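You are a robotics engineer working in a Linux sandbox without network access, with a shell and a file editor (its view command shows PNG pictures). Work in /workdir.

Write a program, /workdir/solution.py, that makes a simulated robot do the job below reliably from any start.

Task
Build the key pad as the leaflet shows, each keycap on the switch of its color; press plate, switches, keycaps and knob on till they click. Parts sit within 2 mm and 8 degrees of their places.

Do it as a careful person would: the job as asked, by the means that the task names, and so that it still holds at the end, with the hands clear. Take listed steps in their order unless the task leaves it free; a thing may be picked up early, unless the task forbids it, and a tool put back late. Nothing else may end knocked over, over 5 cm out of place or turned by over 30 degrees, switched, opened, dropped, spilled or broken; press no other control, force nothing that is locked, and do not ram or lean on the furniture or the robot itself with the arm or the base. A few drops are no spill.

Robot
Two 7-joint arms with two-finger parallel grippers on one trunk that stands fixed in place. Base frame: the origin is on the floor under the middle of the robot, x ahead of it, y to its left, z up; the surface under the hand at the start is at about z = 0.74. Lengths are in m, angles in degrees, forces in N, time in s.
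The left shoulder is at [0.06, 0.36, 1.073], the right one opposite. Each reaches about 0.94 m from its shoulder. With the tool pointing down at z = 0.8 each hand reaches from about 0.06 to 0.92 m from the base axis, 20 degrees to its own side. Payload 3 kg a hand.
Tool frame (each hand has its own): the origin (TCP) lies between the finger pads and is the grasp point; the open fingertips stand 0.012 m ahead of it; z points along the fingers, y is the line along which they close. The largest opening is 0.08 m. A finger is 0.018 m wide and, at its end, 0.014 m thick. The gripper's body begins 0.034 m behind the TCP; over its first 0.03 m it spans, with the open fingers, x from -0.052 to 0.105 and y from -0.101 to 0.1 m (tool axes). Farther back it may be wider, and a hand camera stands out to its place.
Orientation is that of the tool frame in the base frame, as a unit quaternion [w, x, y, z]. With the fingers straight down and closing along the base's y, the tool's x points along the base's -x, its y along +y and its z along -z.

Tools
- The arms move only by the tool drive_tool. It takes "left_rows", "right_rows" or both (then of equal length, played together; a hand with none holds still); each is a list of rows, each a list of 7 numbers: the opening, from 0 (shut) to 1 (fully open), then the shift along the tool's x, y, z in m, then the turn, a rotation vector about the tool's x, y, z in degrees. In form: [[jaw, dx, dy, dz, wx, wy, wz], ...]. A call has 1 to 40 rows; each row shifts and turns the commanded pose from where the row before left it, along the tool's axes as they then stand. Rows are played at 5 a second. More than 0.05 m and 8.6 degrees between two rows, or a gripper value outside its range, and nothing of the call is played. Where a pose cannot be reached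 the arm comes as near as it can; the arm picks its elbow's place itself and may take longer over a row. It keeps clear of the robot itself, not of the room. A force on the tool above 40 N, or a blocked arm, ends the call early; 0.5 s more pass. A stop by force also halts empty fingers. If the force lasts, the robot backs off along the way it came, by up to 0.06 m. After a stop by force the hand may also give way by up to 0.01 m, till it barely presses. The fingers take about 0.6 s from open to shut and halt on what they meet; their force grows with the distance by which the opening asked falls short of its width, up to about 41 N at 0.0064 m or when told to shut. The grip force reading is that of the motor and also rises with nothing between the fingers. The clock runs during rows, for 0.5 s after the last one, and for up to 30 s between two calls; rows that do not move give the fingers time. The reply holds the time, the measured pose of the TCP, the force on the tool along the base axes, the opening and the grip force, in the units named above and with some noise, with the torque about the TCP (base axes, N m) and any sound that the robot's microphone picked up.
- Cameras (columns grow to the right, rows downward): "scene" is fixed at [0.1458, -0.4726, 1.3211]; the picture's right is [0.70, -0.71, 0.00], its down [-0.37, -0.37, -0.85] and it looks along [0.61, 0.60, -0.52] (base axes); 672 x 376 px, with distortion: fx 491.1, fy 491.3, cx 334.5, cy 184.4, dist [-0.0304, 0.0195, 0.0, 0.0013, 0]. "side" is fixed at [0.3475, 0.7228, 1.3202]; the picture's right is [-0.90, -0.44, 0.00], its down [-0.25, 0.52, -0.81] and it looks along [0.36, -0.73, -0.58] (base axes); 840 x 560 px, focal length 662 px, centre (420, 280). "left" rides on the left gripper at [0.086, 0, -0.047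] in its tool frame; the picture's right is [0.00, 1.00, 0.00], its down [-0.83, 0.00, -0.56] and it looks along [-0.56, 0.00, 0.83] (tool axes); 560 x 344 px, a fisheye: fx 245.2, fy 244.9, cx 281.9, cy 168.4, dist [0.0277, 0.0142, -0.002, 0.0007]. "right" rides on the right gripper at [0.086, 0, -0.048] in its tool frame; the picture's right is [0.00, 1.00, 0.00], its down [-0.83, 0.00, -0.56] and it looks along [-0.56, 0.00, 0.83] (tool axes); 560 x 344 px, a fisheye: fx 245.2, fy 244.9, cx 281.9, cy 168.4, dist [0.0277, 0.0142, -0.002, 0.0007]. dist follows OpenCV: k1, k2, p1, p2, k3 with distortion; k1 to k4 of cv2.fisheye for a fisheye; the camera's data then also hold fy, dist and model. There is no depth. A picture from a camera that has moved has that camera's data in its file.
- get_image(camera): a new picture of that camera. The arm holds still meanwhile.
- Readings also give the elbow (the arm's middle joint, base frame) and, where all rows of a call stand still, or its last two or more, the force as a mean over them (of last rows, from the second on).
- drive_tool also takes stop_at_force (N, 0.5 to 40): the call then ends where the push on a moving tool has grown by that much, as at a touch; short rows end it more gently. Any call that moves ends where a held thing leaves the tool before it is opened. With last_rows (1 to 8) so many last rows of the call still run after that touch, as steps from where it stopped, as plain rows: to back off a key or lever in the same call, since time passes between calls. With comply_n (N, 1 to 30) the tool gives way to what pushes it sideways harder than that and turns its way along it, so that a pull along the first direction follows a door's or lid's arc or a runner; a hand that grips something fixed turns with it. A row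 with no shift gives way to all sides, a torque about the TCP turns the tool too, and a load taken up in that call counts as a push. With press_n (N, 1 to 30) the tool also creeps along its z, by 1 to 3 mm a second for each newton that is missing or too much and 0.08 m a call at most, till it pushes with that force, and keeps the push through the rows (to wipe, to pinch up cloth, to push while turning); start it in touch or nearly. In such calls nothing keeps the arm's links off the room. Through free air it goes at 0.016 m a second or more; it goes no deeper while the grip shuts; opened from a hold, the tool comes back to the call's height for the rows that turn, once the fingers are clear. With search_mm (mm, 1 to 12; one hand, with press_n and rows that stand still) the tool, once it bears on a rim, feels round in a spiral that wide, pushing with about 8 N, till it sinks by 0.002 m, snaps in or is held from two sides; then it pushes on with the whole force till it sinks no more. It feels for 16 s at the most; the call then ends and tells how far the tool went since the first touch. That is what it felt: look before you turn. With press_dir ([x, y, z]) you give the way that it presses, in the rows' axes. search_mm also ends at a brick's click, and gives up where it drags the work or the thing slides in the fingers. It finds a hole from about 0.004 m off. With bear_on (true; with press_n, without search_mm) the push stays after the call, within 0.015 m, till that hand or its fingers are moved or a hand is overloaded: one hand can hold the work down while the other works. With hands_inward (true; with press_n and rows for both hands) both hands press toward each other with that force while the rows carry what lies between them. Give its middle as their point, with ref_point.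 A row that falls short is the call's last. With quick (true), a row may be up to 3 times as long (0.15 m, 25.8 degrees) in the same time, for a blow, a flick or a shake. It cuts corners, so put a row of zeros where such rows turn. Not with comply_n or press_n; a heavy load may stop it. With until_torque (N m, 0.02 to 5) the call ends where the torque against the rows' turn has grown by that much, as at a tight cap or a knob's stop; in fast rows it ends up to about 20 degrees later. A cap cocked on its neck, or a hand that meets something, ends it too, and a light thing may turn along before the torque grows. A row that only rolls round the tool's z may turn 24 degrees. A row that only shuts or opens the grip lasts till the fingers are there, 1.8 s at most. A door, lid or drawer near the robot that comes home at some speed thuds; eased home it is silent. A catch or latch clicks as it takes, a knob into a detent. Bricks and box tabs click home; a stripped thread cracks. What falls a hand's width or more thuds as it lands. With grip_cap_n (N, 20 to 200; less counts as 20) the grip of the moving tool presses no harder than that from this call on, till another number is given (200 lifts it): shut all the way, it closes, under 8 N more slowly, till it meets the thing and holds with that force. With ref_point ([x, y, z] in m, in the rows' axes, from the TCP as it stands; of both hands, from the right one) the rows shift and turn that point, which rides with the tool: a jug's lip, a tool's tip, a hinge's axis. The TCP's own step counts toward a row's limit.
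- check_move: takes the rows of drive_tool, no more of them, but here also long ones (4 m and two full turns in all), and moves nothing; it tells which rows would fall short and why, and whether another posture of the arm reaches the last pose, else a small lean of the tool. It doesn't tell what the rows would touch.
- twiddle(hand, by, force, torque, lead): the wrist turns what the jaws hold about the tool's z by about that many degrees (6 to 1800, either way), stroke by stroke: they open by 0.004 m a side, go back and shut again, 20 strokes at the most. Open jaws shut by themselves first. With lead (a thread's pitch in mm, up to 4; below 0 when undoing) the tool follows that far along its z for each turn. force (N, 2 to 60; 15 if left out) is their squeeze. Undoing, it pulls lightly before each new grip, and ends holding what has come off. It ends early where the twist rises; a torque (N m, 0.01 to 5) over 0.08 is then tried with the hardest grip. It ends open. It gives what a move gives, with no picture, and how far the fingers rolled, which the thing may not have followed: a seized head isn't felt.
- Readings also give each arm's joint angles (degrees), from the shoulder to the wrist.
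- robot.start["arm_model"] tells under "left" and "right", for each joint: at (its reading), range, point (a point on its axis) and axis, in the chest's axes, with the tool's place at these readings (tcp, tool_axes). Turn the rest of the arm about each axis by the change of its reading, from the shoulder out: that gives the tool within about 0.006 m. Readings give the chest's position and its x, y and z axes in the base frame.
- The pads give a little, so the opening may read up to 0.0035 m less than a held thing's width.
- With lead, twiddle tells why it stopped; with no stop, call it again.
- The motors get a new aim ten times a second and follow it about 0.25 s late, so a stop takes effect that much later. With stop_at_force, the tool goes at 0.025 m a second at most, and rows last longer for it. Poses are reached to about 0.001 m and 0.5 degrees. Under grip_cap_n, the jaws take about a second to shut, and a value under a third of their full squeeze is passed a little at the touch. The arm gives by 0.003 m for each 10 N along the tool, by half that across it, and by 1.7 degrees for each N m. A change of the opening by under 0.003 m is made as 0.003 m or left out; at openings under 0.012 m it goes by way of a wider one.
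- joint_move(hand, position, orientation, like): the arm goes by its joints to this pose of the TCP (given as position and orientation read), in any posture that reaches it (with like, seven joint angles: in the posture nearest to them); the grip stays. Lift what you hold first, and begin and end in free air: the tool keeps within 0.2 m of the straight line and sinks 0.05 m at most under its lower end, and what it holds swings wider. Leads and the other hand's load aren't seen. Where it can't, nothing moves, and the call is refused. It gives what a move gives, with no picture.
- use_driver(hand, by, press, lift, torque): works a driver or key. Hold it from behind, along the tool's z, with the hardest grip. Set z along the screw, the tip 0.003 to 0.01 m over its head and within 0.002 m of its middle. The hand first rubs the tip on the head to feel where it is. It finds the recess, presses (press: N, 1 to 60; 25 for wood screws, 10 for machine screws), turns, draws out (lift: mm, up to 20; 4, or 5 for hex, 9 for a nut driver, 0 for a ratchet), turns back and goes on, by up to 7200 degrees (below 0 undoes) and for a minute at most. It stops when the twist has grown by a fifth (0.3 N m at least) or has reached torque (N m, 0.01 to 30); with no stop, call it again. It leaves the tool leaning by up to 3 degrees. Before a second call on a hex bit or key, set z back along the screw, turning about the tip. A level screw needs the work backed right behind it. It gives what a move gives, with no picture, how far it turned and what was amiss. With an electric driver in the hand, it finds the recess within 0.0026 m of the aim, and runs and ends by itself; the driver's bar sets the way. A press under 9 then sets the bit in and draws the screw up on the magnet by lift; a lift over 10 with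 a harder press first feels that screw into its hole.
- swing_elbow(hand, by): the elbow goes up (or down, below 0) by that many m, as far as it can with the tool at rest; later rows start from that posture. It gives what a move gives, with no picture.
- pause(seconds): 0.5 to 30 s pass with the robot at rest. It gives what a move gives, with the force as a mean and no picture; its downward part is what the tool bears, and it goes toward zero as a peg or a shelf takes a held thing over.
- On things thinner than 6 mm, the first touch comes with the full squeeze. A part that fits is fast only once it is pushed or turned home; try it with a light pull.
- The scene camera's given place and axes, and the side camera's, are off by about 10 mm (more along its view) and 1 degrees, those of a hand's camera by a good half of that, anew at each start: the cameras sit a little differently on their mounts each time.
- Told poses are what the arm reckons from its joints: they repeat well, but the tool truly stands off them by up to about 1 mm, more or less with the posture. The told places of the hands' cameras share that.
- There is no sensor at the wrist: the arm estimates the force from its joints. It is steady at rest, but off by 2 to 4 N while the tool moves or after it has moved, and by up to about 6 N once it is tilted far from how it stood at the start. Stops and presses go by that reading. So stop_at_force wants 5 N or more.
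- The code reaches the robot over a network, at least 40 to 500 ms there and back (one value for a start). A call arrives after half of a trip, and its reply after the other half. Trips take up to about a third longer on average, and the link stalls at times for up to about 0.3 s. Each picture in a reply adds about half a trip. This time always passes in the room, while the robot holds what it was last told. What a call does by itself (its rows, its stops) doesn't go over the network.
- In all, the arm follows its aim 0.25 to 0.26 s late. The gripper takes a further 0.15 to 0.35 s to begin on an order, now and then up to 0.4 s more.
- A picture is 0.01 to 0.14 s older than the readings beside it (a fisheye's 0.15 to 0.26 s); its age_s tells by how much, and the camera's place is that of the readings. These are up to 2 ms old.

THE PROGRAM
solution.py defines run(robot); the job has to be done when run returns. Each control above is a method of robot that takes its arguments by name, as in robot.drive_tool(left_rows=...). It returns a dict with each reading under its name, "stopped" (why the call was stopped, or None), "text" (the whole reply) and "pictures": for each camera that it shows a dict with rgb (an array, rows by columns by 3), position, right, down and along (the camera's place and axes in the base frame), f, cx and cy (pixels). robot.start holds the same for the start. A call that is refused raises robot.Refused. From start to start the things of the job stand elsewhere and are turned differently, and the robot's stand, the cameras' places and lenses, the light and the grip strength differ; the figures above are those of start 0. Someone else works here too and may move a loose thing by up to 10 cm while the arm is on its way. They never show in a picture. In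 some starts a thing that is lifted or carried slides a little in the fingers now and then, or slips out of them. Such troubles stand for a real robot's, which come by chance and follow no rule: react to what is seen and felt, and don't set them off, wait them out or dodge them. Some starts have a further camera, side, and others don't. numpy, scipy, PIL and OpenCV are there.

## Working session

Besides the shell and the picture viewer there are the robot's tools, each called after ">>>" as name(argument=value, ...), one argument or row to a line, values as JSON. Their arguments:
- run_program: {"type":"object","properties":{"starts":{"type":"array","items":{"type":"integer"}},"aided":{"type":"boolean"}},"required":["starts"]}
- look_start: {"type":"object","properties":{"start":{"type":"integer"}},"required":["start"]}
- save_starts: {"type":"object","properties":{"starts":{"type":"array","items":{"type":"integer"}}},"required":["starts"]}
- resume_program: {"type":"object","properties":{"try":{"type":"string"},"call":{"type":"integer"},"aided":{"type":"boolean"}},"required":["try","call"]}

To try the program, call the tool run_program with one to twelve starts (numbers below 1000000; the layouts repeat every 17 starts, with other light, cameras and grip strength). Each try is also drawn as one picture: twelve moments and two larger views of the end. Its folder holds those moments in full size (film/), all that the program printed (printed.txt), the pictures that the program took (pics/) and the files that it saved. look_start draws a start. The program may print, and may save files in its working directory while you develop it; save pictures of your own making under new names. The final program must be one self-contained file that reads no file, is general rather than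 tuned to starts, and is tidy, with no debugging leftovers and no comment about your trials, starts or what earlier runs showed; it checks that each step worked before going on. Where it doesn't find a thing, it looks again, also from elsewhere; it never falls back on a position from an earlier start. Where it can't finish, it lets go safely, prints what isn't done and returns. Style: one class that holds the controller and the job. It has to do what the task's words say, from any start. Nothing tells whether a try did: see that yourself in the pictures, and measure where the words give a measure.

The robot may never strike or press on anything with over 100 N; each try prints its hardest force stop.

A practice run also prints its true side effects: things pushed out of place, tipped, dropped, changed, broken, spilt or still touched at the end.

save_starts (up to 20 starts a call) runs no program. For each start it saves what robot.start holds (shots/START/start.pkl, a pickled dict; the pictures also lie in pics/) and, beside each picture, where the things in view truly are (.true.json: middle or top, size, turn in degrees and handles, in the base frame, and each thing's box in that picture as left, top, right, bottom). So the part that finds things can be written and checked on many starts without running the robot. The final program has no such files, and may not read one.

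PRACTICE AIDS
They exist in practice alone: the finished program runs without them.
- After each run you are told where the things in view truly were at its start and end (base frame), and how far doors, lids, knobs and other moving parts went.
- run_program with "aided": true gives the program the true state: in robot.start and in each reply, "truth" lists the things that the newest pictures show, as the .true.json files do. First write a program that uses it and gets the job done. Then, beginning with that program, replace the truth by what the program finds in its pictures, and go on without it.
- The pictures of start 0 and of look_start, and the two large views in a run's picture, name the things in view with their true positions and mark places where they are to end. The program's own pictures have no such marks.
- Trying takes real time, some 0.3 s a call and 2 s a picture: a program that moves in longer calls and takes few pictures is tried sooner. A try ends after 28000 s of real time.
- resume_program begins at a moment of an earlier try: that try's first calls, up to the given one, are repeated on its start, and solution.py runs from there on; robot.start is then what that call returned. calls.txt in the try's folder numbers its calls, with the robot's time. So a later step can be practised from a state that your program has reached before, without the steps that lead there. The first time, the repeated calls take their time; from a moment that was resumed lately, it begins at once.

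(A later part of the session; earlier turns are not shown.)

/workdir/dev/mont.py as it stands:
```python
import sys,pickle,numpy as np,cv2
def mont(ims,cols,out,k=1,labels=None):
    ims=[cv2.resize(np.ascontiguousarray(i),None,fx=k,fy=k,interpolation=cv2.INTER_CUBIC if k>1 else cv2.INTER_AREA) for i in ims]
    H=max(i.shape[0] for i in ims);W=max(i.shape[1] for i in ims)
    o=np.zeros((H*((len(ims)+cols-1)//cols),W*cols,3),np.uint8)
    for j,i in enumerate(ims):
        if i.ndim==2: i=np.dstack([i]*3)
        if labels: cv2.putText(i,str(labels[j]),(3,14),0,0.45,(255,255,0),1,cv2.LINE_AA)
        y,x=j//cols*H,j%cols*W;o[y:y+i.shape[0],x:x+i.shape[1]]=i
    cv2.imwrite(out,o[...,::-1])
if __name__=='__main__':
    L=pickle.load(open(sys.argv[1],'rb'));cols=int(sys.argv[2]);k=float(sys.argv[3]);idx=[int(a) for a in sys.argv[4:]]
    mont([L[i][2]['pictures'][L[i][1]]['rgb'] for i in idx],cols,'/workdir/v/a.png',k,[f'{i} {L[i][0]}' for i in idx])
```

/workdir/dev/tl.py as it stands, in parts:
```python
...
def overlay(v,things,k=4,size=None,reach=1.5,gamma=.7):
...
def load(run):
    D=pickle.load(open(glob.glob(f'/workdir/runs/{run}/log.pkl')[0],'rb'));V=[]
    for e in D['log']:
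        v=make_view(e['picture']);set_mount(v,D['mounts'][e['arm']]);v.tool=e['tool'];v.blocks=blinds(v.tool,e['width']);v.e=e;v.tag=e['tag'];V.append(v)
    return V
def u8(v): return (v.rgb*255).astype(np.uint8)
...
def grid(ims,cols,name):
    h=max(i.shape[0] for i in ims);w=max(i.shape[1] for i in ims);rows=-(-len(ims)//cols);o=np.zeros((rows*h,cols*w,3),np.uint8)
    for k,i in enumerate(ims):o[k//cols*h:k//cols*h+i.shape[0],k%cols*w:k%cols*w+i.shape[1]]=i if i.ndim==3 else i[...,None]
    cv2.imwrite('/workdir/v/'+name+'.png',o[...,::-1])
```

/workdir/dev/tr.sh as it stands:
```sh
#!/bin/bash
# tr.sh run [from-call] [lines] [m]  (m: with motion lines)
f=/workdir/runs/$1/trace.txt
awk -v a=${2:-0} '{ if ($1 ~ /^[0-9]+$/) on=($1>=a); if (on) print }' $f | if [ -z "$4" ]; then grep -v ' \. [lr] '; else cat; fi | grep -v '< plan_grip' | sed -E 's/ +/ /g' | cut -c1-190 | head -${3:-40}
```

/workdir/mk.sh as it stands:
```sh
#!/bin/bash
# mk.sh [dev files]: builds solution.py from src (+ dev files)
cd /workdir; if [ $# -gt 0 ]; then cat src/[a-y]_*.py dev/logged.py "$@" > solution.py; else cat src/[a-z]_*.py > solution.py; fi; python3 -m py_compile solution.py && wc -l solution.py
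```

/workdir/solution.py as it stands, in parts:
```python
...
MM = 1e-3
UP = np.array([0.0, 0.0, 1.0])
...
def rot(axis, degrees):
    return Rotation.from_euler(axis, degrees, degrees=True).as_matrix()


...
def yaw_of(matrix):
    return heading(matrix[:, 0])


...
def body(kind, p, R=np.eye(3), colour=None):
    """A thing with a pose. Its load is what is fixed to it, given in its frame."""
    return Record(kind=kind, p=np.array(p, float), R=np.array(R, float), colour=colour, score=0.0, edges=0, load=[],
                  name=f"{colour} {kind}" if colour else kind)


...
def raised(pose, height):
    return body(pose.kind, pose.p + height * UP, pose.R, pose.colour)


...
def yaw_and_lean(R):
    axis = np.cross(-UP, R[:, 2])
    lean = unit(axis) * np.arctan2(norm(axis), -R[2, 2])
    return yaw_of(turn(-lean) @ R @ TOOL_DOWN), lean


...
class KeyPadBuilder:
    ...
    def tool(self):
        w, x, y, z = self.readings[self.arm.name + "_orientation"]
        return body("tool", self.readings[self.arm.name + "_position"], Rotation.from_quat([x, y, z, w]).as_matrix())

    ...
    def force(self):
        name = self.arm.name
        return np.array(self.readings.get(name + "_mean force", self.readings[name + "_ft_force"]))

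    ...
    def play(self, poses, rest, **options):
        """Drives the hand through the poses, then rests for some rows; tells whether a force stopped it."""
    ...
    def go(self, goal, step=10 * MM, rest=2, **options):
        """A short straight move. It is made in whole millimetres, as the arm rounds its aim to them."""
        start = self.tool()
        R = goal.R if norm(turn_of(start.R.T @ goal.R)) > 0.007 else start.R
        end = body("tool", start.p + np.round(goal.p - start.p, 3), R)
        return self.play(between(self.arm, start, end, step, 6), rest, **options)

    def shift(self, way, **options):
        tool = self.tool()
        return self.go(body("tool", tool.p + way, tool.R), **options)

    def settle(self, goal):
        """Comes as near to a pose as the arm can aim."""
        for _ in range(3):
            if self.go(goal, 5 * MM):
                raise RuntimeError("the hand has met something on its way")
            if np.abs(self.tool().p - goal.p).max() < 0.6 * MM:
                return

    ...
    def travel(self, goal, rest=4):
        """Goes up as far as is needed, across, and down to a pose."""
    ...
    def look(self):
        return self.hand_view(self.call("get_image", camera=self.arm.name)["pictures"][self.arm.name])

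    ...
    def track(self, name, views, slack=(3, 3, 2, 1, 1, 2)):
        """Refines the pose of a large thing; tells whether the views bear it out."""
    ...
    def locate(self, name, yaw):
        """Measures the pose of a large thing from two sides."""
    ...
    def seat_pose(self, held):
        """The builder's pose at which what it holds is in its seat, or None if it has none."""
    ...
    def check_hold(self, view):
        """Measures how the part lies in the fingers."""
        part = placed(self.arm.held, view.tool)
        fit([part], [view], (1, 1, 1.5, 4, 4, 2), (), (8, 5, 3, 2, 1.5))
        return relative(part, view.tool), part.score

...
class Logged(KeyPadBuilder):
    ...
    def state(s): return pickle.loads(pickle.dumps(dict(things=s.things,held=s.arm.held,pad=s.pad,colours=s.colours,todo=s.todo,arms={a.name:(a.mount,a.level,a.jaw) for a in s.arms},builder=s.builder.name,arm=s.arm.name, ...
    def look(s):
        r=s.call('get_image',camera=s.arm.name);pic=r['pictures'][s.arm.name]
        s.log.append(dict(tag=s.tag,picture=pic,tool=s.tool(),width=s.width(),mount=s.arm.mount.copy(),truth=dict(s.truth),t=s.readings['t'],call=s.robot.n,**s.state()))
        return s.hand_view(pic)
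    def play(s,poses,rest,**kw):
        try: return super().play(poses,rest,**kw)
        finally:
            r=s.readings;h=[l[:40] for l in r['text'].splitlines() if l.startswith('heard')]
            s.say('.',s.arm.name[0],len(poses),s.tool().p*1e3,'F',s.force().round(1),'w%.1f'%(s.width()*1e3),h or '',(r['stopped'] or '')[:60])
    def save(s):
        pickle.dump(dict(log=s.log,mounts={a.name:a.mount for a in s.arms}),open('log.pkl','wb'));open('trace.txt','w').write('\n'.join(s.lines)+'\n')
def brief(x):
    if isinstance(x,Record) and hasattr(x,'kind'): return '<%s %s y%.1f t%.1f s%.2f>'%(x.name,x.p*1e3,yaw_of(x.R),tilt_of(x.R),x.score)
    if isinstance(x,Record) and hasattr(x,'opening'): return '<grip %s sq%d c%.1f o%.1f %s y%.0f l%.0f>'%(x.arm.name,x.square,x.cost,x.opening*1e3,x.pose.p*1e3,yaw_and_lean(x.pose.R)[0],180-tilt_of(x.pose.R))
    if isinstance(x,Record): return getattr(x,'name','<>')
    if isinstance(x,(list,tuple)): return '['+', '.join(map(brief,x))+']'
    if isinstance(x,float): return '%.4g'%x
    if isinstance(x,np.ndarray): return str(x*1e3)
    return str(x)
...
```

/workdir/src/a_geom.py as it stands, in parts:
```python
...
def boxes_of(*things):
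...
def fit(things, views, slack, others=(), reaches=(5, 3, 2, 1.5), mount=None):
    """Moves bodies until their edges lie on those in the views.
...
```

```bash
cd /workdir/dev && cat > t_b.py <<'E'
from tl import *
V=load('024_start0');T=V[18].e['things'];b=copy(T['base']);bd=T['board']
vs=V[16:18]
fit([b],vs,(3,3,2,1,1,2),[bd],(8,5,3,2,1.5));print(b.p*1e3,b.score,b.edges)
for v in vs: v.blocks=v.blocks+boxes_of(bd)
grid([overlay(v,[b],k=3)[50:800,300:1400] for v in vs],1,'a')
E
python3 t_b.py; ./tr.sh 024_start7 20 100 m
```

```text
[650.969 102.635 739.957] 0.5482233502538071 108
 20 9 40 . r 3 [ 692.6 -110. 824.5] F [-0.8 -0.2 -0.6] w80.0 
 21 10 40 < track base True <base [ 695.04 -145.72 739.16] y151.3 t0.1 s0.90> (0.0s)
 21 10 40 < locate <base [ 695.04 -145.72 739.16] y151.3 t0.1 s0.90> (0.3s)
 21 10 40 > read_leaflet []
 22 10 46 . r 23 [520.9 -91.6 890.3] F [-1.1 0.2 -1.4] w80.0 
 23 11 46 < track leaflet True <leaflet [ 547.84 -170.87 740.02] y89.0 t0.0 s0.85> (0.0s)
 23 11 46 > take [board]
 23 11 46 > locate [board, 76]
 24 11 51 . r 16 [ 679.9 -443.4 842.7] F [-0.4 0.2 -0.9] w80.0 
 25 12 51 < match board <board [ 646.7 -445.85 754.2 ] y-102.6 t7.2 s0.92> (0.7s)
 26 12 54 . r 3 [ 614.7 -427.1 838.9] F [-0.6 0.2 -1.8] w80.0 
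 27 13 54 < track board True <board [ 646.53 -445.02 753.2 ] y-102.4 t7.6 s0.92> (0.0s)
 27 13 54 < locate <board [ 646.53 -445.02 753.2 ] y-102.4 t7.6 s0.92> (0.8s)
 27 13 54 < is_seated board False (0.0s)
 27 13 54 > pick [board, <grip right sq1 c0.5 o66.0 [ 646.5 -446.04 760.83] y78 l8>, [<>, <>]]
 28 13 56 . r 3 [ 647. -445.8 793.1] F [-1.8 -0.3 -0.4] w66.0 
 30 14 58 . r 5 [ 645.5 -446.5 772.6] F [-0.5 0.2 -1.1] w66.0 
 31 14 59 . r 1 [ 647.1 -446.3 772.5] F [-0.7 -0.3 -1.2] w66.0 
 32 14 61 . r 1 [ 645.6 -446.4 772.5] F [ 0. -0.2 -0.7] w66.0 
 33 14 63 . r 7 [ 646.6 -446.4 765.4] F [-2.1 -0.7 -0.3] w66.0 stopped in row 7 (right hand): the force on the tool changed
 34 14 64 . r 3 [ 646.9 -446.5 765.2] F [-0.9 0.7 1. ] w66.0 stopped in row 4 (right hand): the force on the tool changed
 34 14 64 ! pick RuntimeError('a finger has met something beside the board')
 34 14 64 ! take RuntimeError('a finger has met something beside the board')
 34 14 64 > recover []
 35 14 66 . r 5 [ 646.8 -446.5 790.2] F [-1. -1.2 -2. ] w66.0 
 35 14 66 > take [board]
 35 14 66 > locate [board, 77.62]
 36 14 68 . r 3 [ 682.7 -442.8 837.5] F [-0.7 0.1 -1.2] w80.0 
 37 15 68 < match board <board [ 646.79 -459.01 752.03] y-95.6 t8.9 s0.98> (0.8s)
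 38 15 71 . r 3 [ 614.7 -441.8 837.6] F [ 0.2 -1. 0.2] w80.0 
 39 16 71 < track board False <board [ 646.79 -459.01 752.03] y-95.6 t8.9 s0.98> (0.0s)
 39 16 71 ! locate RuntimeError("the views of the board don't agree")
 39 16 71 ! take RuntimeError("the views of the board don't agree")
 39 16 71 > recover []
 39 16 71 > take [board]
 39 16 71 > locate [board, 84.5]
 40 16 73 . r 3 [ 682.6 -452.4 836.7] F [-1.2 -0.2 -1.3] w80.0 
 41 17 73 < match board <board [ 647.94 -467.81 750.94] y-89.9 t8.4 s0.99> (0.7s)
 42 17 76 . r 3 [ 614.5 -454.6 835.9] F [-0.3 -0.4 -1.5] w80.0 
 43 18 76 < track board True <board [ 647.77 -467.48 750.27] y-89.9 t8.8 s0.76> (0.0s)
 43 18 76 < locate <board [ 647.77 -467.48 750.27] y-89.9 t8.8 s0.76> (0.8s)
 43 18 76 < is_seated board False (0.0s)
 43 18 76 > pick [board, <grip right sq1 c0.7 o66.0 [ 647.75 -468.65 757.87] y90 l9>, [<>, <>]]
 44 18 78 . r 3 [ 647.4 -468.5 790. ] F [-0.3 -0.1 -0.9] w66.0 
 46 19 80 . r 5 [ 648.1 -468.6 769.8] F [-0.4 0.5 -0.7] w66.0 
 47 19 83 . r 7 [ 648.8 -468.5 757.6] F [-0.2 -0.7 -0.6] w66.0 
 48 19 85 . r 0 [ 648.5 -468.7 757.7] F [ 0. -0.8 0. ] w57.0 
 49 19 87 . r 5 [ 647.7 -468.9 781.5] F [-1.1 -0.6 -2.5] w57.0 
 49 19 87 < pick None <board [-0.07 -0. 7.53] y-0.0 t180.0 s0.00> (0.1s)
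 49 19 87 > insert []
 49 19 87 > line_up []
 49 19 87 > locate [base, 151.3]
 50 19 95 . r 32 [734.1 -53.4 805.3] F [-0.5 -1. -0.9] w57.0 
 51 20 95 < match base <base [ 695.23 -145.72 738.35] y-28.7 t0.5 s0.86> (0.2s)
 52 20 99 . r 15 [ 637.9 -228.3 804.2] F [ 0.4 1.3 -1.3] w56.7 
 53 21 99 < track base True <base [ 695.12 -145.52 738.51] y-28.8 t0.4 s0.85> (0.0s)
 53 21 99 < locate <base [ 695.12 -145.52 738.51] y-28.8 t0.4 s0.85> (0.4s)
 53 21 99 < check_hold [<board [ 1.43 -0.3 7.79] y0.4 t179.3 s0.00>, 0.4583] <board [-0.07 -0. 7.53] y-0.0 t180.0 s0.00> true [ 6.68 -0.63 6.97] t2 (0.0s)
 54 21 102 . r 8 [ 695.4 -145.7 794.6] F [-1.8 0.1 -0.6] w56.7 
 54 21 102 < line_up <tool [ 695.07 -145.7 766.04] y-28.8 t179.6 s0.00> (0.4s)
 54 21 102 > feel_in [<tool [ 695.07 -145.7 766.04] y-28.8 t179.6 s0.00>, <>]
 55 21 104 . r 3 [ 695.4 -145.8 780.3] F [-1. 0.3 -1.1] w56.7 
 56 21 105 . r 1 [ 695.3 -145.9 781.3] F [-1. 0.1 -1.3] w56.7 
 57 21 107 . r 9 [ 696.4 -145.1 777.1] F [-0.8 0.6 0.4] w56.7 stopped in row 6 (right hand): the force on the tool changed
 58 21 109 . r 6 [ 695.4 -145.3 792.6] F [-2.2 -0.6 -1.7] w56.7 
 59 21 111 . r 3 [ 694.2 -146.3 780.9] F [-1.8 1.1 0.2] w56.7 
 60 21 113 . r 9 [ 695.3 -146.5 777. ] F [-0.6 -0.6 -0.9] w56.7 stopped in row 6 (right hand): the force on the tool changed
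 61 21 115 . r 6 [ 694.6 -146.5 793.1] F [ 0. 0.1 -2. ] w56.7 
 62 21 116 . r 3 [ 695.1 -144.6 781. ] F [-0.5 -0.9 0. ] w56.7 
 63 21 118 . r 9 [ 696. -144.3 776.6] F [-2.4 -0.4 -0.1] w56.7 stopped in row 6 (right hand): the force on the tool changed
 64 21 120 . r 6 [ 695. -144.7 792.7] F [-1. 1.1 -1.3] w56.7 
 65 21 122 . r 3 [ 694.5 -144.7 780.7] F [-0.7 -1.1 -0.4] w56.7 
 66 21 124 . r 9 [ 695.1 -144.5 776.8] F [-0.3 0.8 0.4] w56.7 stopped in row 6 (right hand): the force on the tool changed
 67 21 126 . r 6 [ 694.1 -144.7 792.6] F [-0.8 0.7 -2.1] w56.7 
 68 21 127 . r 3 [ 695. -146.9 781.1] F [-0.6 0.7 -0.5] w56.7 
 69 21 129 . r 9 [ 696.2 -146.7 776.5] F [-0.5 -0.3 -0.6] w56.7 stopped in row 6 (right hand): the force on the tool changed
 70 21 131 . r 6 [ 695.1 -147. 793. ] F [ 0.1 -0.9 -1.9] w56.7 
 71 21 133 . r 3 [ 696. -146.2 781. ] F [-0.6 -1.4 -0.8] w56.7 
 72 21 135 . r 9 [ 696.8 -145.8 776.6] F [-1.9 -0.3 0. ] w56.7 stopped in row 6 (right hand): the force on the tool changed
 73 21 137 . r 6 [ 695.7 -145.9 792.8] F [-0.7 0.1 -1.3] w56.7 
 74 21 139 . r 3 [ 694.5 -147.5 780.7] F [-0.4 0.6 -0.7] w56.7 
 75 21 140 . r 9 [ 695.5 -147.1 776.7] F [-1.9 -0.7 0.3] w56.7 stopped in row 6 (right hand): the force on the tool changed
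 76 21 143 . r 6 [ 695.1 -146.9 792.6] F [-1.4 0.7 -2. ] w56.7 
 77 21 144 . r 3 [ 695.6 -145.2 780.7] F [-0.8 0.6 -0.7] w56.7 
 78 21 146 . r 1 [ 697.2 -145. 780.6] F [-0.9 1.8 -1.9] w56.7 
 79 21 147 . r 1 [ 695.8 -145.3 780.5] F [ 0.8 -0.3 -1. ] w56.7 
 80 21 148 . r 9 [ 696.6 -144.8 776.8] F [-0.2 -0.4 0.1] w56.7 stopped in row 6 (right hand): the force on the tool changed
 81 21 151 . r 6 [ 696. -145.5 792.7] F [-0.6 0.1 -2.5] w56.7 
 82 21 152 . r 3 [ 696.1 -145.9 780.9] F [-0.8 -0.9 0.3] w56.7 
 83 21 154 . r 1 [ 696.1 -147.6 780.8] F [-0.7 -0.6 -0.2] w56.7 
 84 21 155 . r 1 [ 696. -146.1 780.8] F [-0.9 -0.5 -1.4] w56.7 
 85 21 157 . r 9 [ 696.2 -145.8 776.6] F [-1.1 -0.5 -0.5] w56.7 stopped in row 6 (right hand): the force on the tool changed
 85 21 157 ! feel_in RuntimeError("the board doesn't go in")
 85 21 157 ! insert RuntimeError("the board doesn't go in")
 85 21 157 > recover []
 86 21 159 . r 5 [ 695.7 -146.1 801.5] F [-0.1 0. -1.4] w56.7 
 86 21 159 > insert []
 86 21 159 > line_up []
 86 21 159 > locate [base, 151.2]
 87 21 162 . r 8 [734.4 -53.6 803.9] F [-1. -0.3 -1.2] w56.7 
```

View /workdir/v/a.png

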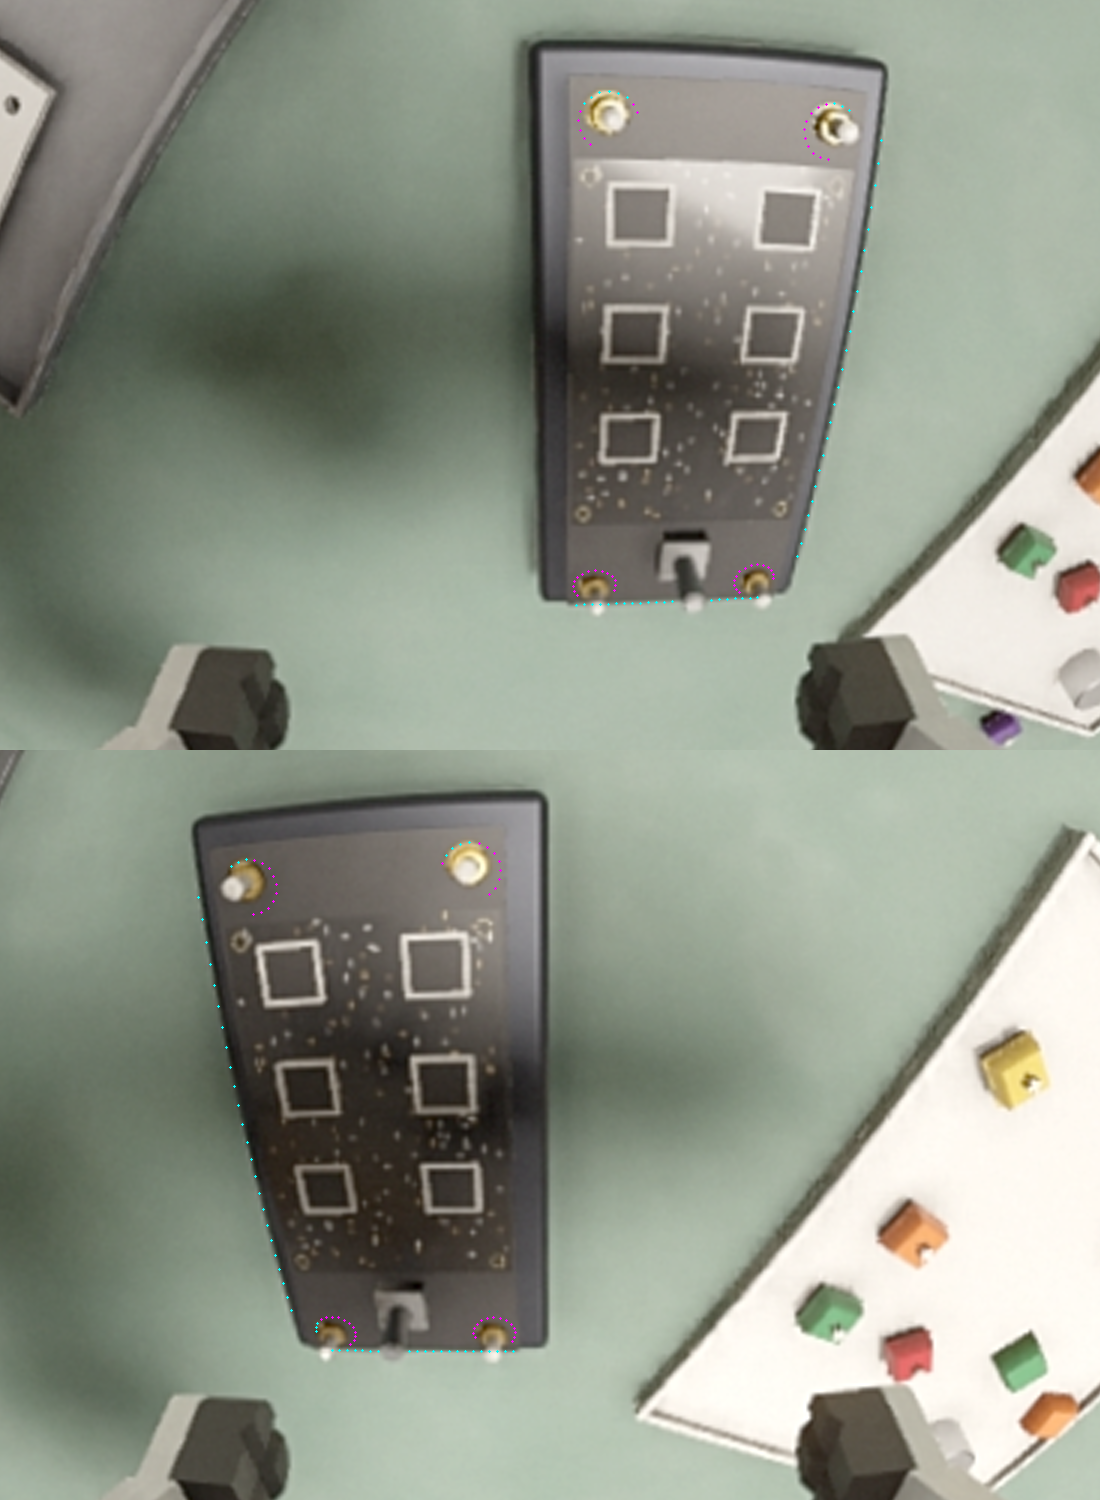

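```bash
cd /workdir/dev && ./tr.sh 024_start7 16 5; ./tr.sh 024_start7 250 24 m | cut -c1-150; ./tr.sh 024_start4 17 70 m | grep -v "> locate\|< locate\|is_seated\|> recover\|! take" | cut -c1-150; cat > t_b.py <<'E'
from tl import *
V=load('024_start7');W=load('024_start4')
grid([u8(v) for v in (V[11],V[20],V[-4],W[14],W[17],W[-3])],2,'a')
E
python3 t_b.py
```

```text
 17 8 32 < calibrate <plate [ 754.53 -364.46 757.88] y90.0 t0.0 s1.00> mount [-0.87 3.18 6.51] [ 0.4 -0.37 -0.15] (1.1s)
 17 8 32 < match right tray <tray [ 744.34 -364.46 720.65] y90.0 t0.2 s0.99> (0.1s)
 17 8 32 < track right tray False <tray [ 744.34 -364.46 720.65] y90.0 t0.2 s0.99> (0.1s)
 17 8 32 > locate [base, 19.51]
 19 9 37 < match base <base [ 695. -145.81 739.12] y151.4 t0.3 s0.93> (0.2s)
 251 38 462 . r 5 [ 695.7 -146.9 780.3] F [-0.9 -1. -0.2] w65.7 
 252 38 463 . r 1 [ 695.5 -145.6 780.2] F [-0.8 -0.5 0.4] w65.7 
 253 38 464 . r 1 [ 695.9 -146.9 780. ] F [-0.5 0.4 -0.3] w65.7 
 254 38 466 . r 7 [ 694.8 -145.8 767.7] F [ 0. -0.4 0.8] w65.7 
 255 38 469 . r 0 [ 694.9 -145. 767.8] F [-1. 0.3 0.8] w56.7 
 256 38 471 . r 5 [ 695.4 -145.2 792.2] F [-2.6 -0.3 -2.6] w56.7 
 256 38 471 < pick None <board [1.07 0. 9.54] y-0.0 t179.9 s0.00> (0.1s)
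 256 38 471 > insert []
 256 38 471 > line_up []
 256 38 471 > locate [base, 151.3]
 257 38 474 . r 8 [734.6 -54.2 804. ] F [-1.2 0. -0.8] w56.7 
 258 39 474 < match base <base [ 695.59 -145.13 738.67] y-28.5 t0.5 s0.91> (0.2s)
 259 39 477 . r 15 [ 649.5 -209.5 803.3] F [-0.2 -0.3 0.8] w3.4 stopped in row 13 (right hand): the held thing left the tool
 259 39 477 ! locate RuntimeError('the board has slipped out of the fingers')
 259 39 477 ! line_up RuntimeError('the board has slipped out of the fingers')
 259 39 477 ! insert RuntimeError('the board has slipped out of the fingers')
 259 39 477 > recover []
 259 39 477 > take [board]
 259 39 477 > locate [board, 151.3]
 260 39 479 . r 3 [ 658.5 -173.8 828.4] F [-0.9 -0.4 -0.8] w80.0 
 261 40 479 < match board <board [ 659.63 -192.13 748.19] y-28.8 t14.5 s1.00> (0.6s)
 262 40 482 . r 3 [ 634.5 -219. 833.4] F [-0.4 -0.6 -1.3] w80.0 
 263 41 482 < track board True <board [ 659.11 -192.04 747.32] y-28.8 t14.5 s1.00> (0.0s)
 263 41 482 < locate <board [ 659.11 -192.04 747.32] y-28.8 t14.5 s1.00> (0.7s)
 17 8 31 < calibrate <plate [ 705.92 -405.74 758.18] y89.2 t0.1 s1.00> mount [ 2.9 -1.15 7.38] [ 0.29 -0.31 -0.48] (1.1s)
 17 8 31 < match right tray <tray [ 695.24 -405.75 721.42] y89.2 t0.4 s1.00> (0.1s)
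 17 8 31 < track right tray False <tray [ 695.24 -405.75 721.42] y89.2 t0.4 s1.00> (0.1s)
 18 8 37 . r 18 [ 653.7 -250.9 824.8] F [0.2 0.2 0.4] w80.0 
 19 9 37 < match base <base [ 638.1 -224.18 739.01] y172.3 t0.2 s0.79> (0.2s)
 20 9 39 . r 3 [ 639.2 -187.8 824.2] F [ 0.2 0.2 -0.1] w80.0 
 21 10 39 < track base True <base [ 638.13 -224.16 739.06] y172.3 t0.1 s0.81> (0.0s)
 21 10 39 > read_leaflet []
 22 10 45 . r 23 [486.4 -39.8 889.6] F [-0.3 -0.1 -0.6] w80.0 
 23 11 45 < track leaflet True <leaflet [ 497.9 -147.15 740.01] y88.6 t0.0 s0.93> (0.0s)
 23 11 45 > take [board]
 24 11 49 . r 13 [ 645.6 -399.5 840.1] F [0.1 0.5 0.9] w80.0 
 25 12 49 < match board <board [ 611.56 -404.79 757.06] y89.2 t0.3 s1.00> (0.7s)
 26 12 52 . r 3 [ 577.1 -393.5 842.1] F [ 0.3 0.6 -0.2] w80.0 
 27 13 52 < track board True <board [ 611.26 -404.37 756.32] y89.2 t0.4 s1.00> (0.0s)
 27 13 52 > pick [board, <grip right sq1 c0.5 o66.0 [ 611.23 -404.41 764.02] y89 l0>, [<>, <>]]
 28 13 54 . r 3 [ 611.2 -404.4 795.5] F [-0.4 0.7 0. ] w66.0 
 30 14 56 . r 5 [ 611.2 -404.3 775.9] F [-0.2 -0.3 -0.3] w66.0 
 31 14 58 . r 7 [ 611.8 -404.4 764. ] F [-0.2 0.9 1.6] w66.0 
 32 14 60 . r 0 [ 611.7 -404.3 764. ] F [0.2 0.6 1.4] w56.8 
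 33 14 62 . r 5 [ 611.5 -404.2 788.2] F [ 0.3 -0. -1.3] w56.8 
 33 14 62 < pick None <board [ 0.13 -0. 7.71] y-180.0 t180.0 s0.00> (0.1s)
 33 14 62 > insert []
 33 14 62 > line_up []
 34 14 66 . r 14 [ 634.5 -324.4 804.6] F [-0.8 -0.5 0.3] w56.8 
 35 15 66 < match base <base [ 638.06 -224.32 738.87] y-7.6 t0.4 s0.84> (0.2s)
 36 15 71 . r 15 [ 662.1 -126.7 803.6] F [-0.5 0.3 -0.2] w56.8 
 37 16 71 < track base True <base [ 637.96 -224.46 738.96] y-7.5 t0.2 s0.83> (0.0s)
 37 16 71 < check_hold [<board [-0.82 -0.5 7.47] y-179.8 t179.7 s0.00>, 1] <board [ 0.13 -0. 7.71] y-180.0 t180.0 s0.00> true [ 0.02 -0.32 6.4 ] t1 (0
 38 16 74 . r 8 [ 636.7 -223.9 794.7] F [ 0.1 0.7 -0. ] w56.8 
 38 16 74 < line_up <tool [ 638.1 -224.36 766.67] y172.5 t179.8 s0.00> (0.3s)
 38 16 74 > feel_in [<tool [ 638.1 -224.36 766.67] y172.5 t179.8 s0.00>, <>]
 39 16 75 . r 3 [ 638. -224.2 781.5] F [-0.4 0.1 0.2] w56.8 
 40 16 78 . r 9 [ 638.7 -224. 770. ] F [-0.6 0.6 0.2] w56.8 stopped in row 9 (right hand): the force on the tool changed
 41 16 80 . r 6 [ 637.8 -224. 785.9] F [-0.4 1.1 -1.2] w56.8 
 42 16 81 . r 1 [ 637.5 -225.3 781.9] F [0.6 0.2 0.6] w56.8 
 43 16 84 . r 9 [ 638.4 -225.3 769.9] F [-0.2 -0.2 0.8] w56.8 stopped in row 10 (right hand): the force on the tool change
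 44 16 86 . r 6 [ 638.2 -225.3 785.6] F [-1.3 0. -1.9] w56.8 
 45 16 87 . r 1 [ 639.5 -224.6 782.6] F [ 0.2 1.1 -0.8] w56.8 
 46 16 88 . r 1 [ 639.5 -224.4 781.2] F [ 0.8 0.8 -0.6] w56.8 
 47 16 90 . r 9 [ 639.3 -224.6 776.6] F [-0.5 0.4 1.7] w56.8 stopped in row 4 (right hand): the force on the tool changed
 48 16 92 . r 6 [ 639.5 -224. 793.2] F [ 0.1 0.4 -0.6] w56.8 
 49 16 93 . r 3 [ 638. -224. 780.6] F [-0.4 1.1 0.6] w56.8 
 50 16 94 . r 1 [ 636.9 -223.8 781.3] F [ 0.2 0.8 -1.4] w56.8 
 51 16 97 . r 9 [ 637. -224.4 770. ] F [-0.3 0.1 3.5] w56.8 stopped in row 10 (right hand): the force on the tool change
 52 16 99 . r 6 [ 636.8 -224.3 785.7] F [-0.9 1. -1.5] w56.8 
 53 16 100 . r 1 [ 638.3 -223.8 782.3] F [ 0.5 0.2 -0.4] w56.8 
 54 16 101 . r 1 [ 638.6 -223. 781.2] F [-0. -0.4 0.4] w56.8 
 55 16 104 . r 9 [ 637.6 -222.6 769.6] F [-0.1 0.1 0.4] w56.8 stopped in row 10 (right hand): the force on the tool change
 56 16 106 . r 6 [ 637.5 -222.6 785.4] F [-0.3 1.1 -2.2] w56.8 
 57 16 107 . r 2 [ 639.9 -225.5 781.7] F [-0.4 1.4 0.8] w56.8 
 58 16 109 . r 1 [ 638.8 -225.2 781.5] F [0. 0.5 1.1] w56.8 
 59 16 111 . r 9 [ 638.9 -224.9 770. ] F [0.1 0.4 0.8] w56.8 stopped in row 10 (right hand): the force on the tool change
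 60 16 113 . r 6 [ 638.4 -224.9 785.8] F [-0.4 -0.9 -1.3] w56.8 
 61 16 114 . r 1 [ 638.3 -224.8 782.2] F [ 0.1 -0. -0.3] w56.8 
 62 16 116 . r 1 [ 637.3 -224.7 780.8] F [-0. 0.4 1. ] w56.8 
 63 16 117 . r 1 [ 637.2 -225.7 781.8] F [-0.1 1.1 -0.1] w56.8 
 64 16 120 . r 9 [ 637.6 -224.8 770. ] F [-3.6 -0.3 11.4] w56.8 stopped in row 11 (right hand): the force on the tool change
 65 16 122 . r 6 [ 637.6 -224.9 785.8] F [ 0.1 1. -1.5] w56.8 
 66 16 123 . r 1 [ 638.2 -223.1 781.9] F [-0.5 -0.7 -0.5] w56.8 
 67 16 124 . r 1 [ 639.7 -223.3 781.6] F [-0.7 -0.6 -0.5] w56.8 
 68 16 125 . r 1 [ 638.9 -222.9 781.6] F [-0.1 -0.6 -0.5] w56.8 
 69 16 128 . r 9 [ 639.3 -223. 770. ] F [-0.9 -0.2 0.5] w56.8 stopped in row 10 (right hand): the force on the tool change
```

View /workdir/v/a.png

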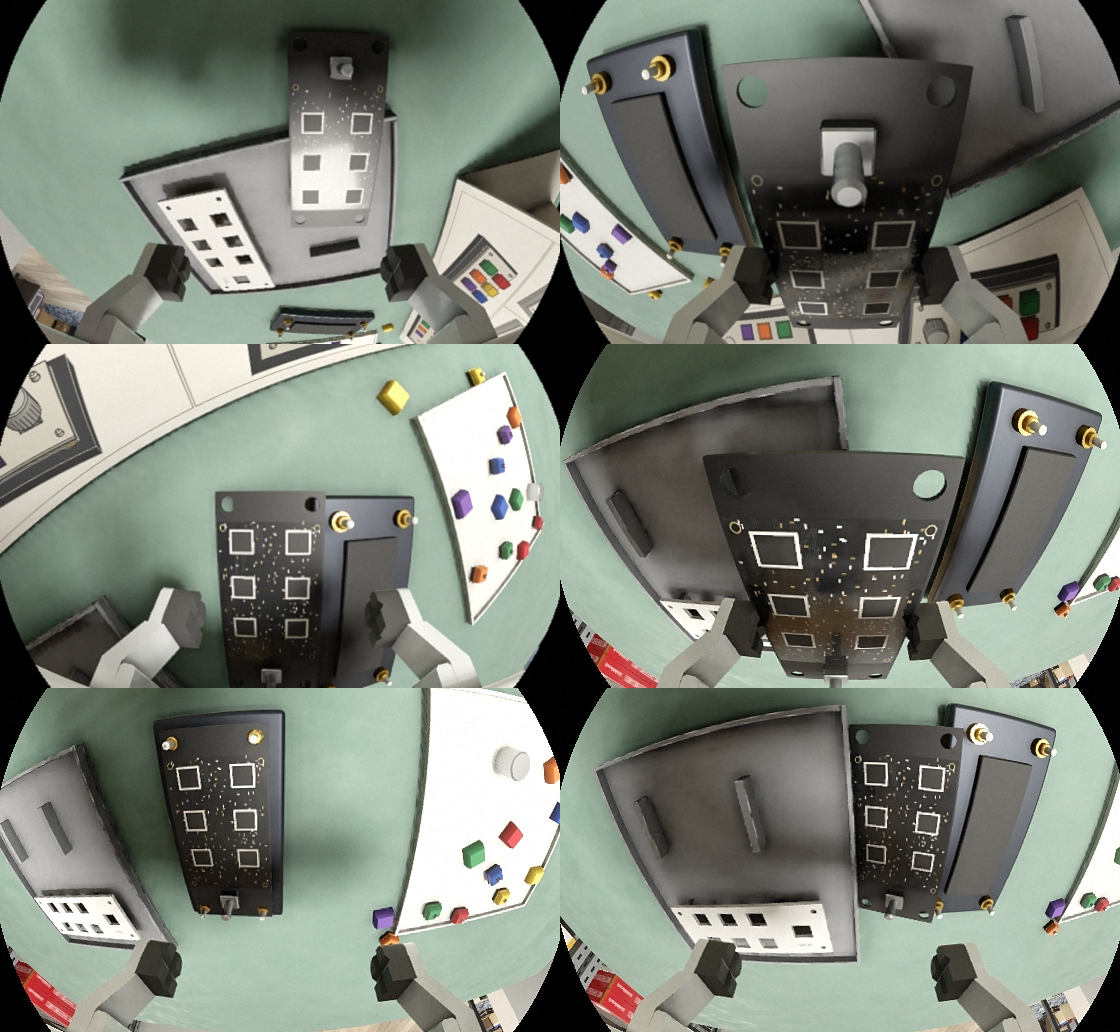

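```bash
cd /workdir && cat > dev/mkres.py <<'E'
"""mkres.py run picture-index|c<call> script.py : builds solution.py that restores the logged state; prints the call to resume from"""
import sys,pickle,base64,subprocess,zlib
run,k,script=sys.argv[1:4]
L=pickle.load(open(f'/workdir/runs/{run}/log.pkl','rb'))['log']
e=[x for x in L if x['call']<=int(k[1:])][-1] if k[0]=='c' else L[int(k)]
st={a:e.get(a) for a in 'things held pad colours todo arms builder arm'.split()}
open('/workdir/v/state.py','w').write('''
STATE=%r
def restore(robot):
    import base64,zlib
    e=pickle.loads(zlib.decompress(base64.b64decode(STATE)));s=Logged(robot)
    s.things=e['things'];s.pad=e['pad'];s.colours=e['colours'];s.todo=e['todo']
    for a in s.arms:
        a.mount[:],a.level,a.jaw=e['arms'][a.name]
        if a.name==e['builder']: s.builder=a
        else: s.helper=a
    for a in s.arms:
        s.arm=a;s.look()
    s.arm=[a for a in s.arms if a.name==e['arm']][0];s.arm.held=e['held']
    return s
def run(robot):
    s=restore(robot)
    try: script(s)
    except Exception: traceback.print_exc(limit=-3)
    finally: s.save();print('calls',s.robot.n,'todo',s.todo[:2])
'''%base64.b64encode(zlib.compress(pickle.dumps(st))).decode())
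subprocess.run(['/workdir/mk.sh','/workdir/v/state.py',script]);print('call',e['call'],'t',e['t'],e['tag'])
E
cat > dev/x21.py <<'E'
def script(s):
    s.track('base',[s.arm.view]);print(s.check_hold(s.arm.view))
    pose=s.seat_pose(s.arm.held)
    def rel(): return (s.tool().p-pose.p)*1e3
    for mode,off,dy in (('search',(0,0),0),('search',(1,0),.6),('wiggle',(-1,1),0),('wiggle',(1,-1),-.6),('search',(0,1),-.6),('wiggle',(0,1),.6)):
        p=body('tool',pose.p+np.r_[off,0]*MM,rot('z',dy)@pose.R)
        s.travel(raised(p,28*MM));s.settle(raised(p,15*MM));s.go(raised(p,-1*MM),2*MM,stop_at_force=7)
        print(mode,off,dy,'contact',rel(),s.force())
        if rel()[2]>1.7:
            if mode=='search':
                t=s.readings['t'];s.play([],4,press_n=8,search_mm=3);print('  ',s.readings['text'][:330].replace('\n',' | '),'%.0fs'%(s.readings['t']-t))
            else:
                s.shift(-2*MM*UP);print('   pressed',rel(),s.force())
                t=s.tool();ps=[body('tool',t.p+np.array([x,y,0])*MM,t.R) for x,y in ((1,0),(1,1),(0,1),(-1,1),(-1,0),(-1,-1),(0,-1),(1,-1),(2,0),(1,2),(-1,2),(-2,0),(-1,-2),(1,-2),(0,0))]
                s.play(ps,2)
            print('   after',rel(),s.force())
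        s.shift(25*MM*UP);s.locate('base',yaw_and_lean(pose.R)[0]);old=pose;pose=s.seat_pose(s.arm.held);print('   base moved',(pose.p-old.p)*1e3,yaw_of(pose.R)-yaw_of(old.R),brief(s.check_hold(s.arm.view)))
E
python3 dev/mkres.py 024_start4 15 dev/x21.py; sed -n 34,40p runs/024_start4/calls.txt | cut -c1-150
```

```text
1571 solution.py
call 37 t 71.1 locate
34 66.5 s drive_tool
35 66.6 s get_image
36 71.1 s drive_tool
37 71.1 s get_image
38 73.7 s drive_tool
39 75.3 s drive_tool
40 77.8 s drive_tool
```

>>> resume_program(
  try="024_start4",
  call=37,
  aided=true,
)

```text
start 4: the program ran to its end; ended at 212 s after 62 calls; force stops 1, the hardest at 40 N; side effects: pad board is still touched; picture: runs/025_start4/film.png
truly, at the start (base frame, m): pad base middle [0.637, -0.224, 0.754], turned 172.0 degrees; pad circuit board middle [0.61, -0.404, 0.768], turned 89.0 degrees; switch plate middle [0.705, -0.405, 0.757], turned 89.0 degrees; red switch middle [0.75, -0.026, 0.752], turned -5.0 degrees; yellow switch middle [0.735, 0.025, 0.752], turned 90.0 degrees; blue switch middle [0.703, -0.002, 0.752], turned 122.0 degrees; green switch middle [0.735, -0.063, 0.752], turned 90.0 degrees; orange switch middle [0.774, -0.098, 0.748], turned -127.0 degrees; purple switch middle [0.593, 0.073, 0.752], turned 162.0 degrees; red keycap middle [0.663, 0.003, 0.749], turned -123.0 degrees; yellow keycap middle [0.717, 0.071, 0.749], turned -1.0 degrees; blue keycap middle [0.645, 0.07, 0.749], turned 163.0 degrees; green keycap middle [0.678, -0.036, 0.749], turned 24.0 degrees; orange keycap middle [0.604, 0.037, 0.749], turned -150.0 degrees; purple keycap middle [0.741, -0.109, 0.745], turned -85.0 degrees; volume knob middle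 [0.601, -0.024, 0.752], turned -14.0 degrees
truly, at the end (base frame, m): pad base middle [0.635, -0.217, 0.754], turned 171.0 degrees; pad circuit board middle [0.663, -0.121, 0.806], turned -10.0 degrees; switch plate middle [0.705, -0.405, 0.757], turned 89.0 degrees; red switch middle [0.75, -0.026, 0.752], turned -5.0 degrees; yellow switch middle [0.735, 0.025, 0.752], turned 90.0 degrees; blue switch middle [0.703, -0.002, 0.752], turned 122.0 degrees; green switch middle [0.735, -0.063, 0.752], turned 90.0 degrees; orange switch middle [0.774, -0.098, 0.748], turned -127.0 degrees; purple switch middle [0.593, 0.073, 0.752], turned 162.0 degrees; red keycap middle [0.663, 0.003, 0.749], turned -123.0 degrees; yellow keycap middle [0.717, 0.071, 0.749], turned -1.0 degrees; blue keycap middle [0.645, 0.07, 0.749], turned 163.0 degrees; green keycap middle [0.678, -0.036, 0.749], turned 24.0 degrees; orange keycap middle [0.604, 0.037, 0.749], turned -150.0 degrees; purple keycap middle [0.741, -0.109, 0.745], turned -85.0 degrees; volume knob middle [0.601, -0.024, 0.752], turned -14.0 degrees
ore=0.0, edges=0, load=[], name='board'), np.float64(1.0))
search (0, 0) 0 contact [0.02 0.15 3.41] [-0.6  1.   0.5]
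   t: 88.7 | left_position: [0.4503, 0.4497, 1.0998] | left_orientation: [0.0, 0.001, 1.0, 0.0] | left_ft_force: [0.5, 0.5, -0.1] | left_mean force: [0.15, -1.34, 0.9] | left_ft_torque: [-0.04, 0.07, 0.03] | left_gripper_width: 0.08 | left_gripper_force: 0.1 | left_joint angles: [1.6, -28.0, -13.1, 141.7, -6.7, 65.8, -7.3] | left_elbow: [-0.0172, 0. 9s
   after [-4.28  6.45 -0.29] [-0.85 -0.66  7.42]
   base moved [-2.84  5.1  -0.06] -0.4426645101316069 [<board [-0.6  -0.51  7.42] y-179.8 t179.8 s0.00>, 1]
search (1, 0) 0.6 contact [1.16 0.45 9.67] [-0.1  0.   0.8]
   t: 108.9 | left_position: [0.4504, 0.4495, 1.0998] | left_orientation: [0.0, 0.001, 1.0, 0.0] | left_ft_force: [0.1, 1.8, 0.4] | left_mean force: [0.08, 2.01, -0.02] | left_ft_torque: [-0.14, -0.02, -0.03] | left_gripper_width: 0.08 | left_gripper_force: 0.0 | left_joint angles: [1.6, -28.0, -13.0, 141.7, -6.7, 65.8, -7.3] | left_elbow: [-0.0172, 2s
   after [-0.54  0.35  3.17] [-1.71 -0.24  6.07]
   base moved [0.19 0.2  0.14] -0.05362820890286457 [<board [-1.08 -0.37  7.26] y-179.9 t179.8 s0.00>, 1]
wiggle (-1, 1) 0 contact [-0.83  1.24 -0.16] [-0.7  -0.24  1.91]
   base moved [-0.01 -0.27  0.01] 0.05638411320680348 [<board [-0.97 -0.2   7.07] y-179.9 t179.8 s0.00>, 1]
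wiggle (1, -1) -0.6 contact [ 0.48 -0.29  9.53] [-0.4  0.   0.2]
   pressed [0.88 0.01 8.33] [-4.88 -0.24  4.01]
   after [ 0.78 -0.89  7.43] [0.55 0.17 0.63]
   base moved [ 1.29 -1.32  0.02] -0.6724719006457178 [<board [-0.64 -0.3   7.62] y-180.0 t179.9 s0.00>, 1]
search (0, 1) -0.6 contact [0.59 1.23 7.91] [ 0.1  1.6 -0.6]
   t: 181.1 | left_position: [0.4503, 0.4496, 1.0998] | left_orientation: [0.0, 0.001, 1.0, 0.0] | left_ft_force: [-0.1, -0.7, 1.3] | left_mean force: [0.7, 0.3, -0.32] | left_ft_torque: [0.19, -0.12, 0.19] | left_gripper_width: 0.08 | left_gripper_force: 0.1 | left_joint angles: [1.6, -28.0, -13.0, 141.7, -6.7, 65.8, -7.3] | left_elbow: [-0.0172, 0 17s
   after [-1.81  4.53 -0.29] [-0.51 -0.91  7.57]
   base moved [-1.6   3.75 -0.04] -1.444250843994297 [<board [-0.33 -0.36  7.41] y-180.0 t179.9 s0.00>, 1]
wiggle (0, 1) 0.6 contact [0.69 1.28 3.46] [0.9 0.4 1.2]
   pressed [1.19 1.48 3.46] [0.18 0.55 4.66]
   after [0.29 0.98 0.96] [ 0.11 -0.62  1.47]
   base moved [ 0.64 -0.41  0.09] 0.6148898689829991 [<board [-0.5  -0.49 10.07] y-180.0 t178.8 s0.00>, 1]
calls 62 todo ['board', 'plate']
```

```bash
cd /workdir && cat > dev/x21.py <<'E'
def script(s):
    s.track('base',[s.arm.view]);s.arm.held=s.check_hold(s.arm.view)[0]
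    pose=s.seat_pose(s.arm.held);z0=pose.p[2];rng=np.random.default_rng(1)
    def h(): return (s.tool().p[2]-z0)*1e3
    def path(steps,rest=2,**k):
        t=s.tool();return s.play([body('tool',t.p+np.array(q)*MM,t.R) for q in steps],rest,**k)
    def down(): s.shift((z0-1*MM-s.tool().p[2])*UP,step=2*MM,stop_at_force=7);return h()<1.5
    s.travel(raised(pose,28*MM));s.settle(raised(pose,15*MM));print('first',down(),h(),(s.tool().p-pose.p)*1e3)
    for trial in range(20):
        mode=('drag','wiggle')[trial%2];t=s.tool()
        s.shift((z0+6*MM-t.p[2])*UP,step=2*MM)
        off=[(1,0),(0,1),(-1,0),(0,-1),(1,1),(-1,-1),(1,-1),(-1,1)][rng.integers(8)];dy=rng.choice([-.6,0,.6])
        t=s.tool();s.go(body('tool',t.p+np.r_[off,0]*MM,rot('z',dy)@t.R))
        out=[];ok=down();start=s.tool().p
        for k in range(6):
            if ok: break
            if mode=='drag':
                w=np.array([(1,0),(0,1),(-1,0),(0,-1)][k%4])
                path([(0,0,2),(0,0,3),(*w*2,3),(*w*4,3),(*w*5,3),(*w*5,3),(*w*4,3),(*w*3,3)],2)
            else:
                path([(0,0,-1)]+[(x,y,-1) for x,y in ((1,0),(1,1),(0,1),(-1,1),(-1,0),(-1,-1),(0,-1),(1,-1),(1,0),(0,0))],1)
            a=h();ok=down();out.append('%.1f>%.1f'%(a,h()))
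        print(mode,off,dy,ok,out,(s.tool().p-start)*1e3,s.force())
E
python3 dev/mkres.py 024_start4 15 dev/x21.py
```

```text
1577 solution.py
call 37 t 71.1 locate
```

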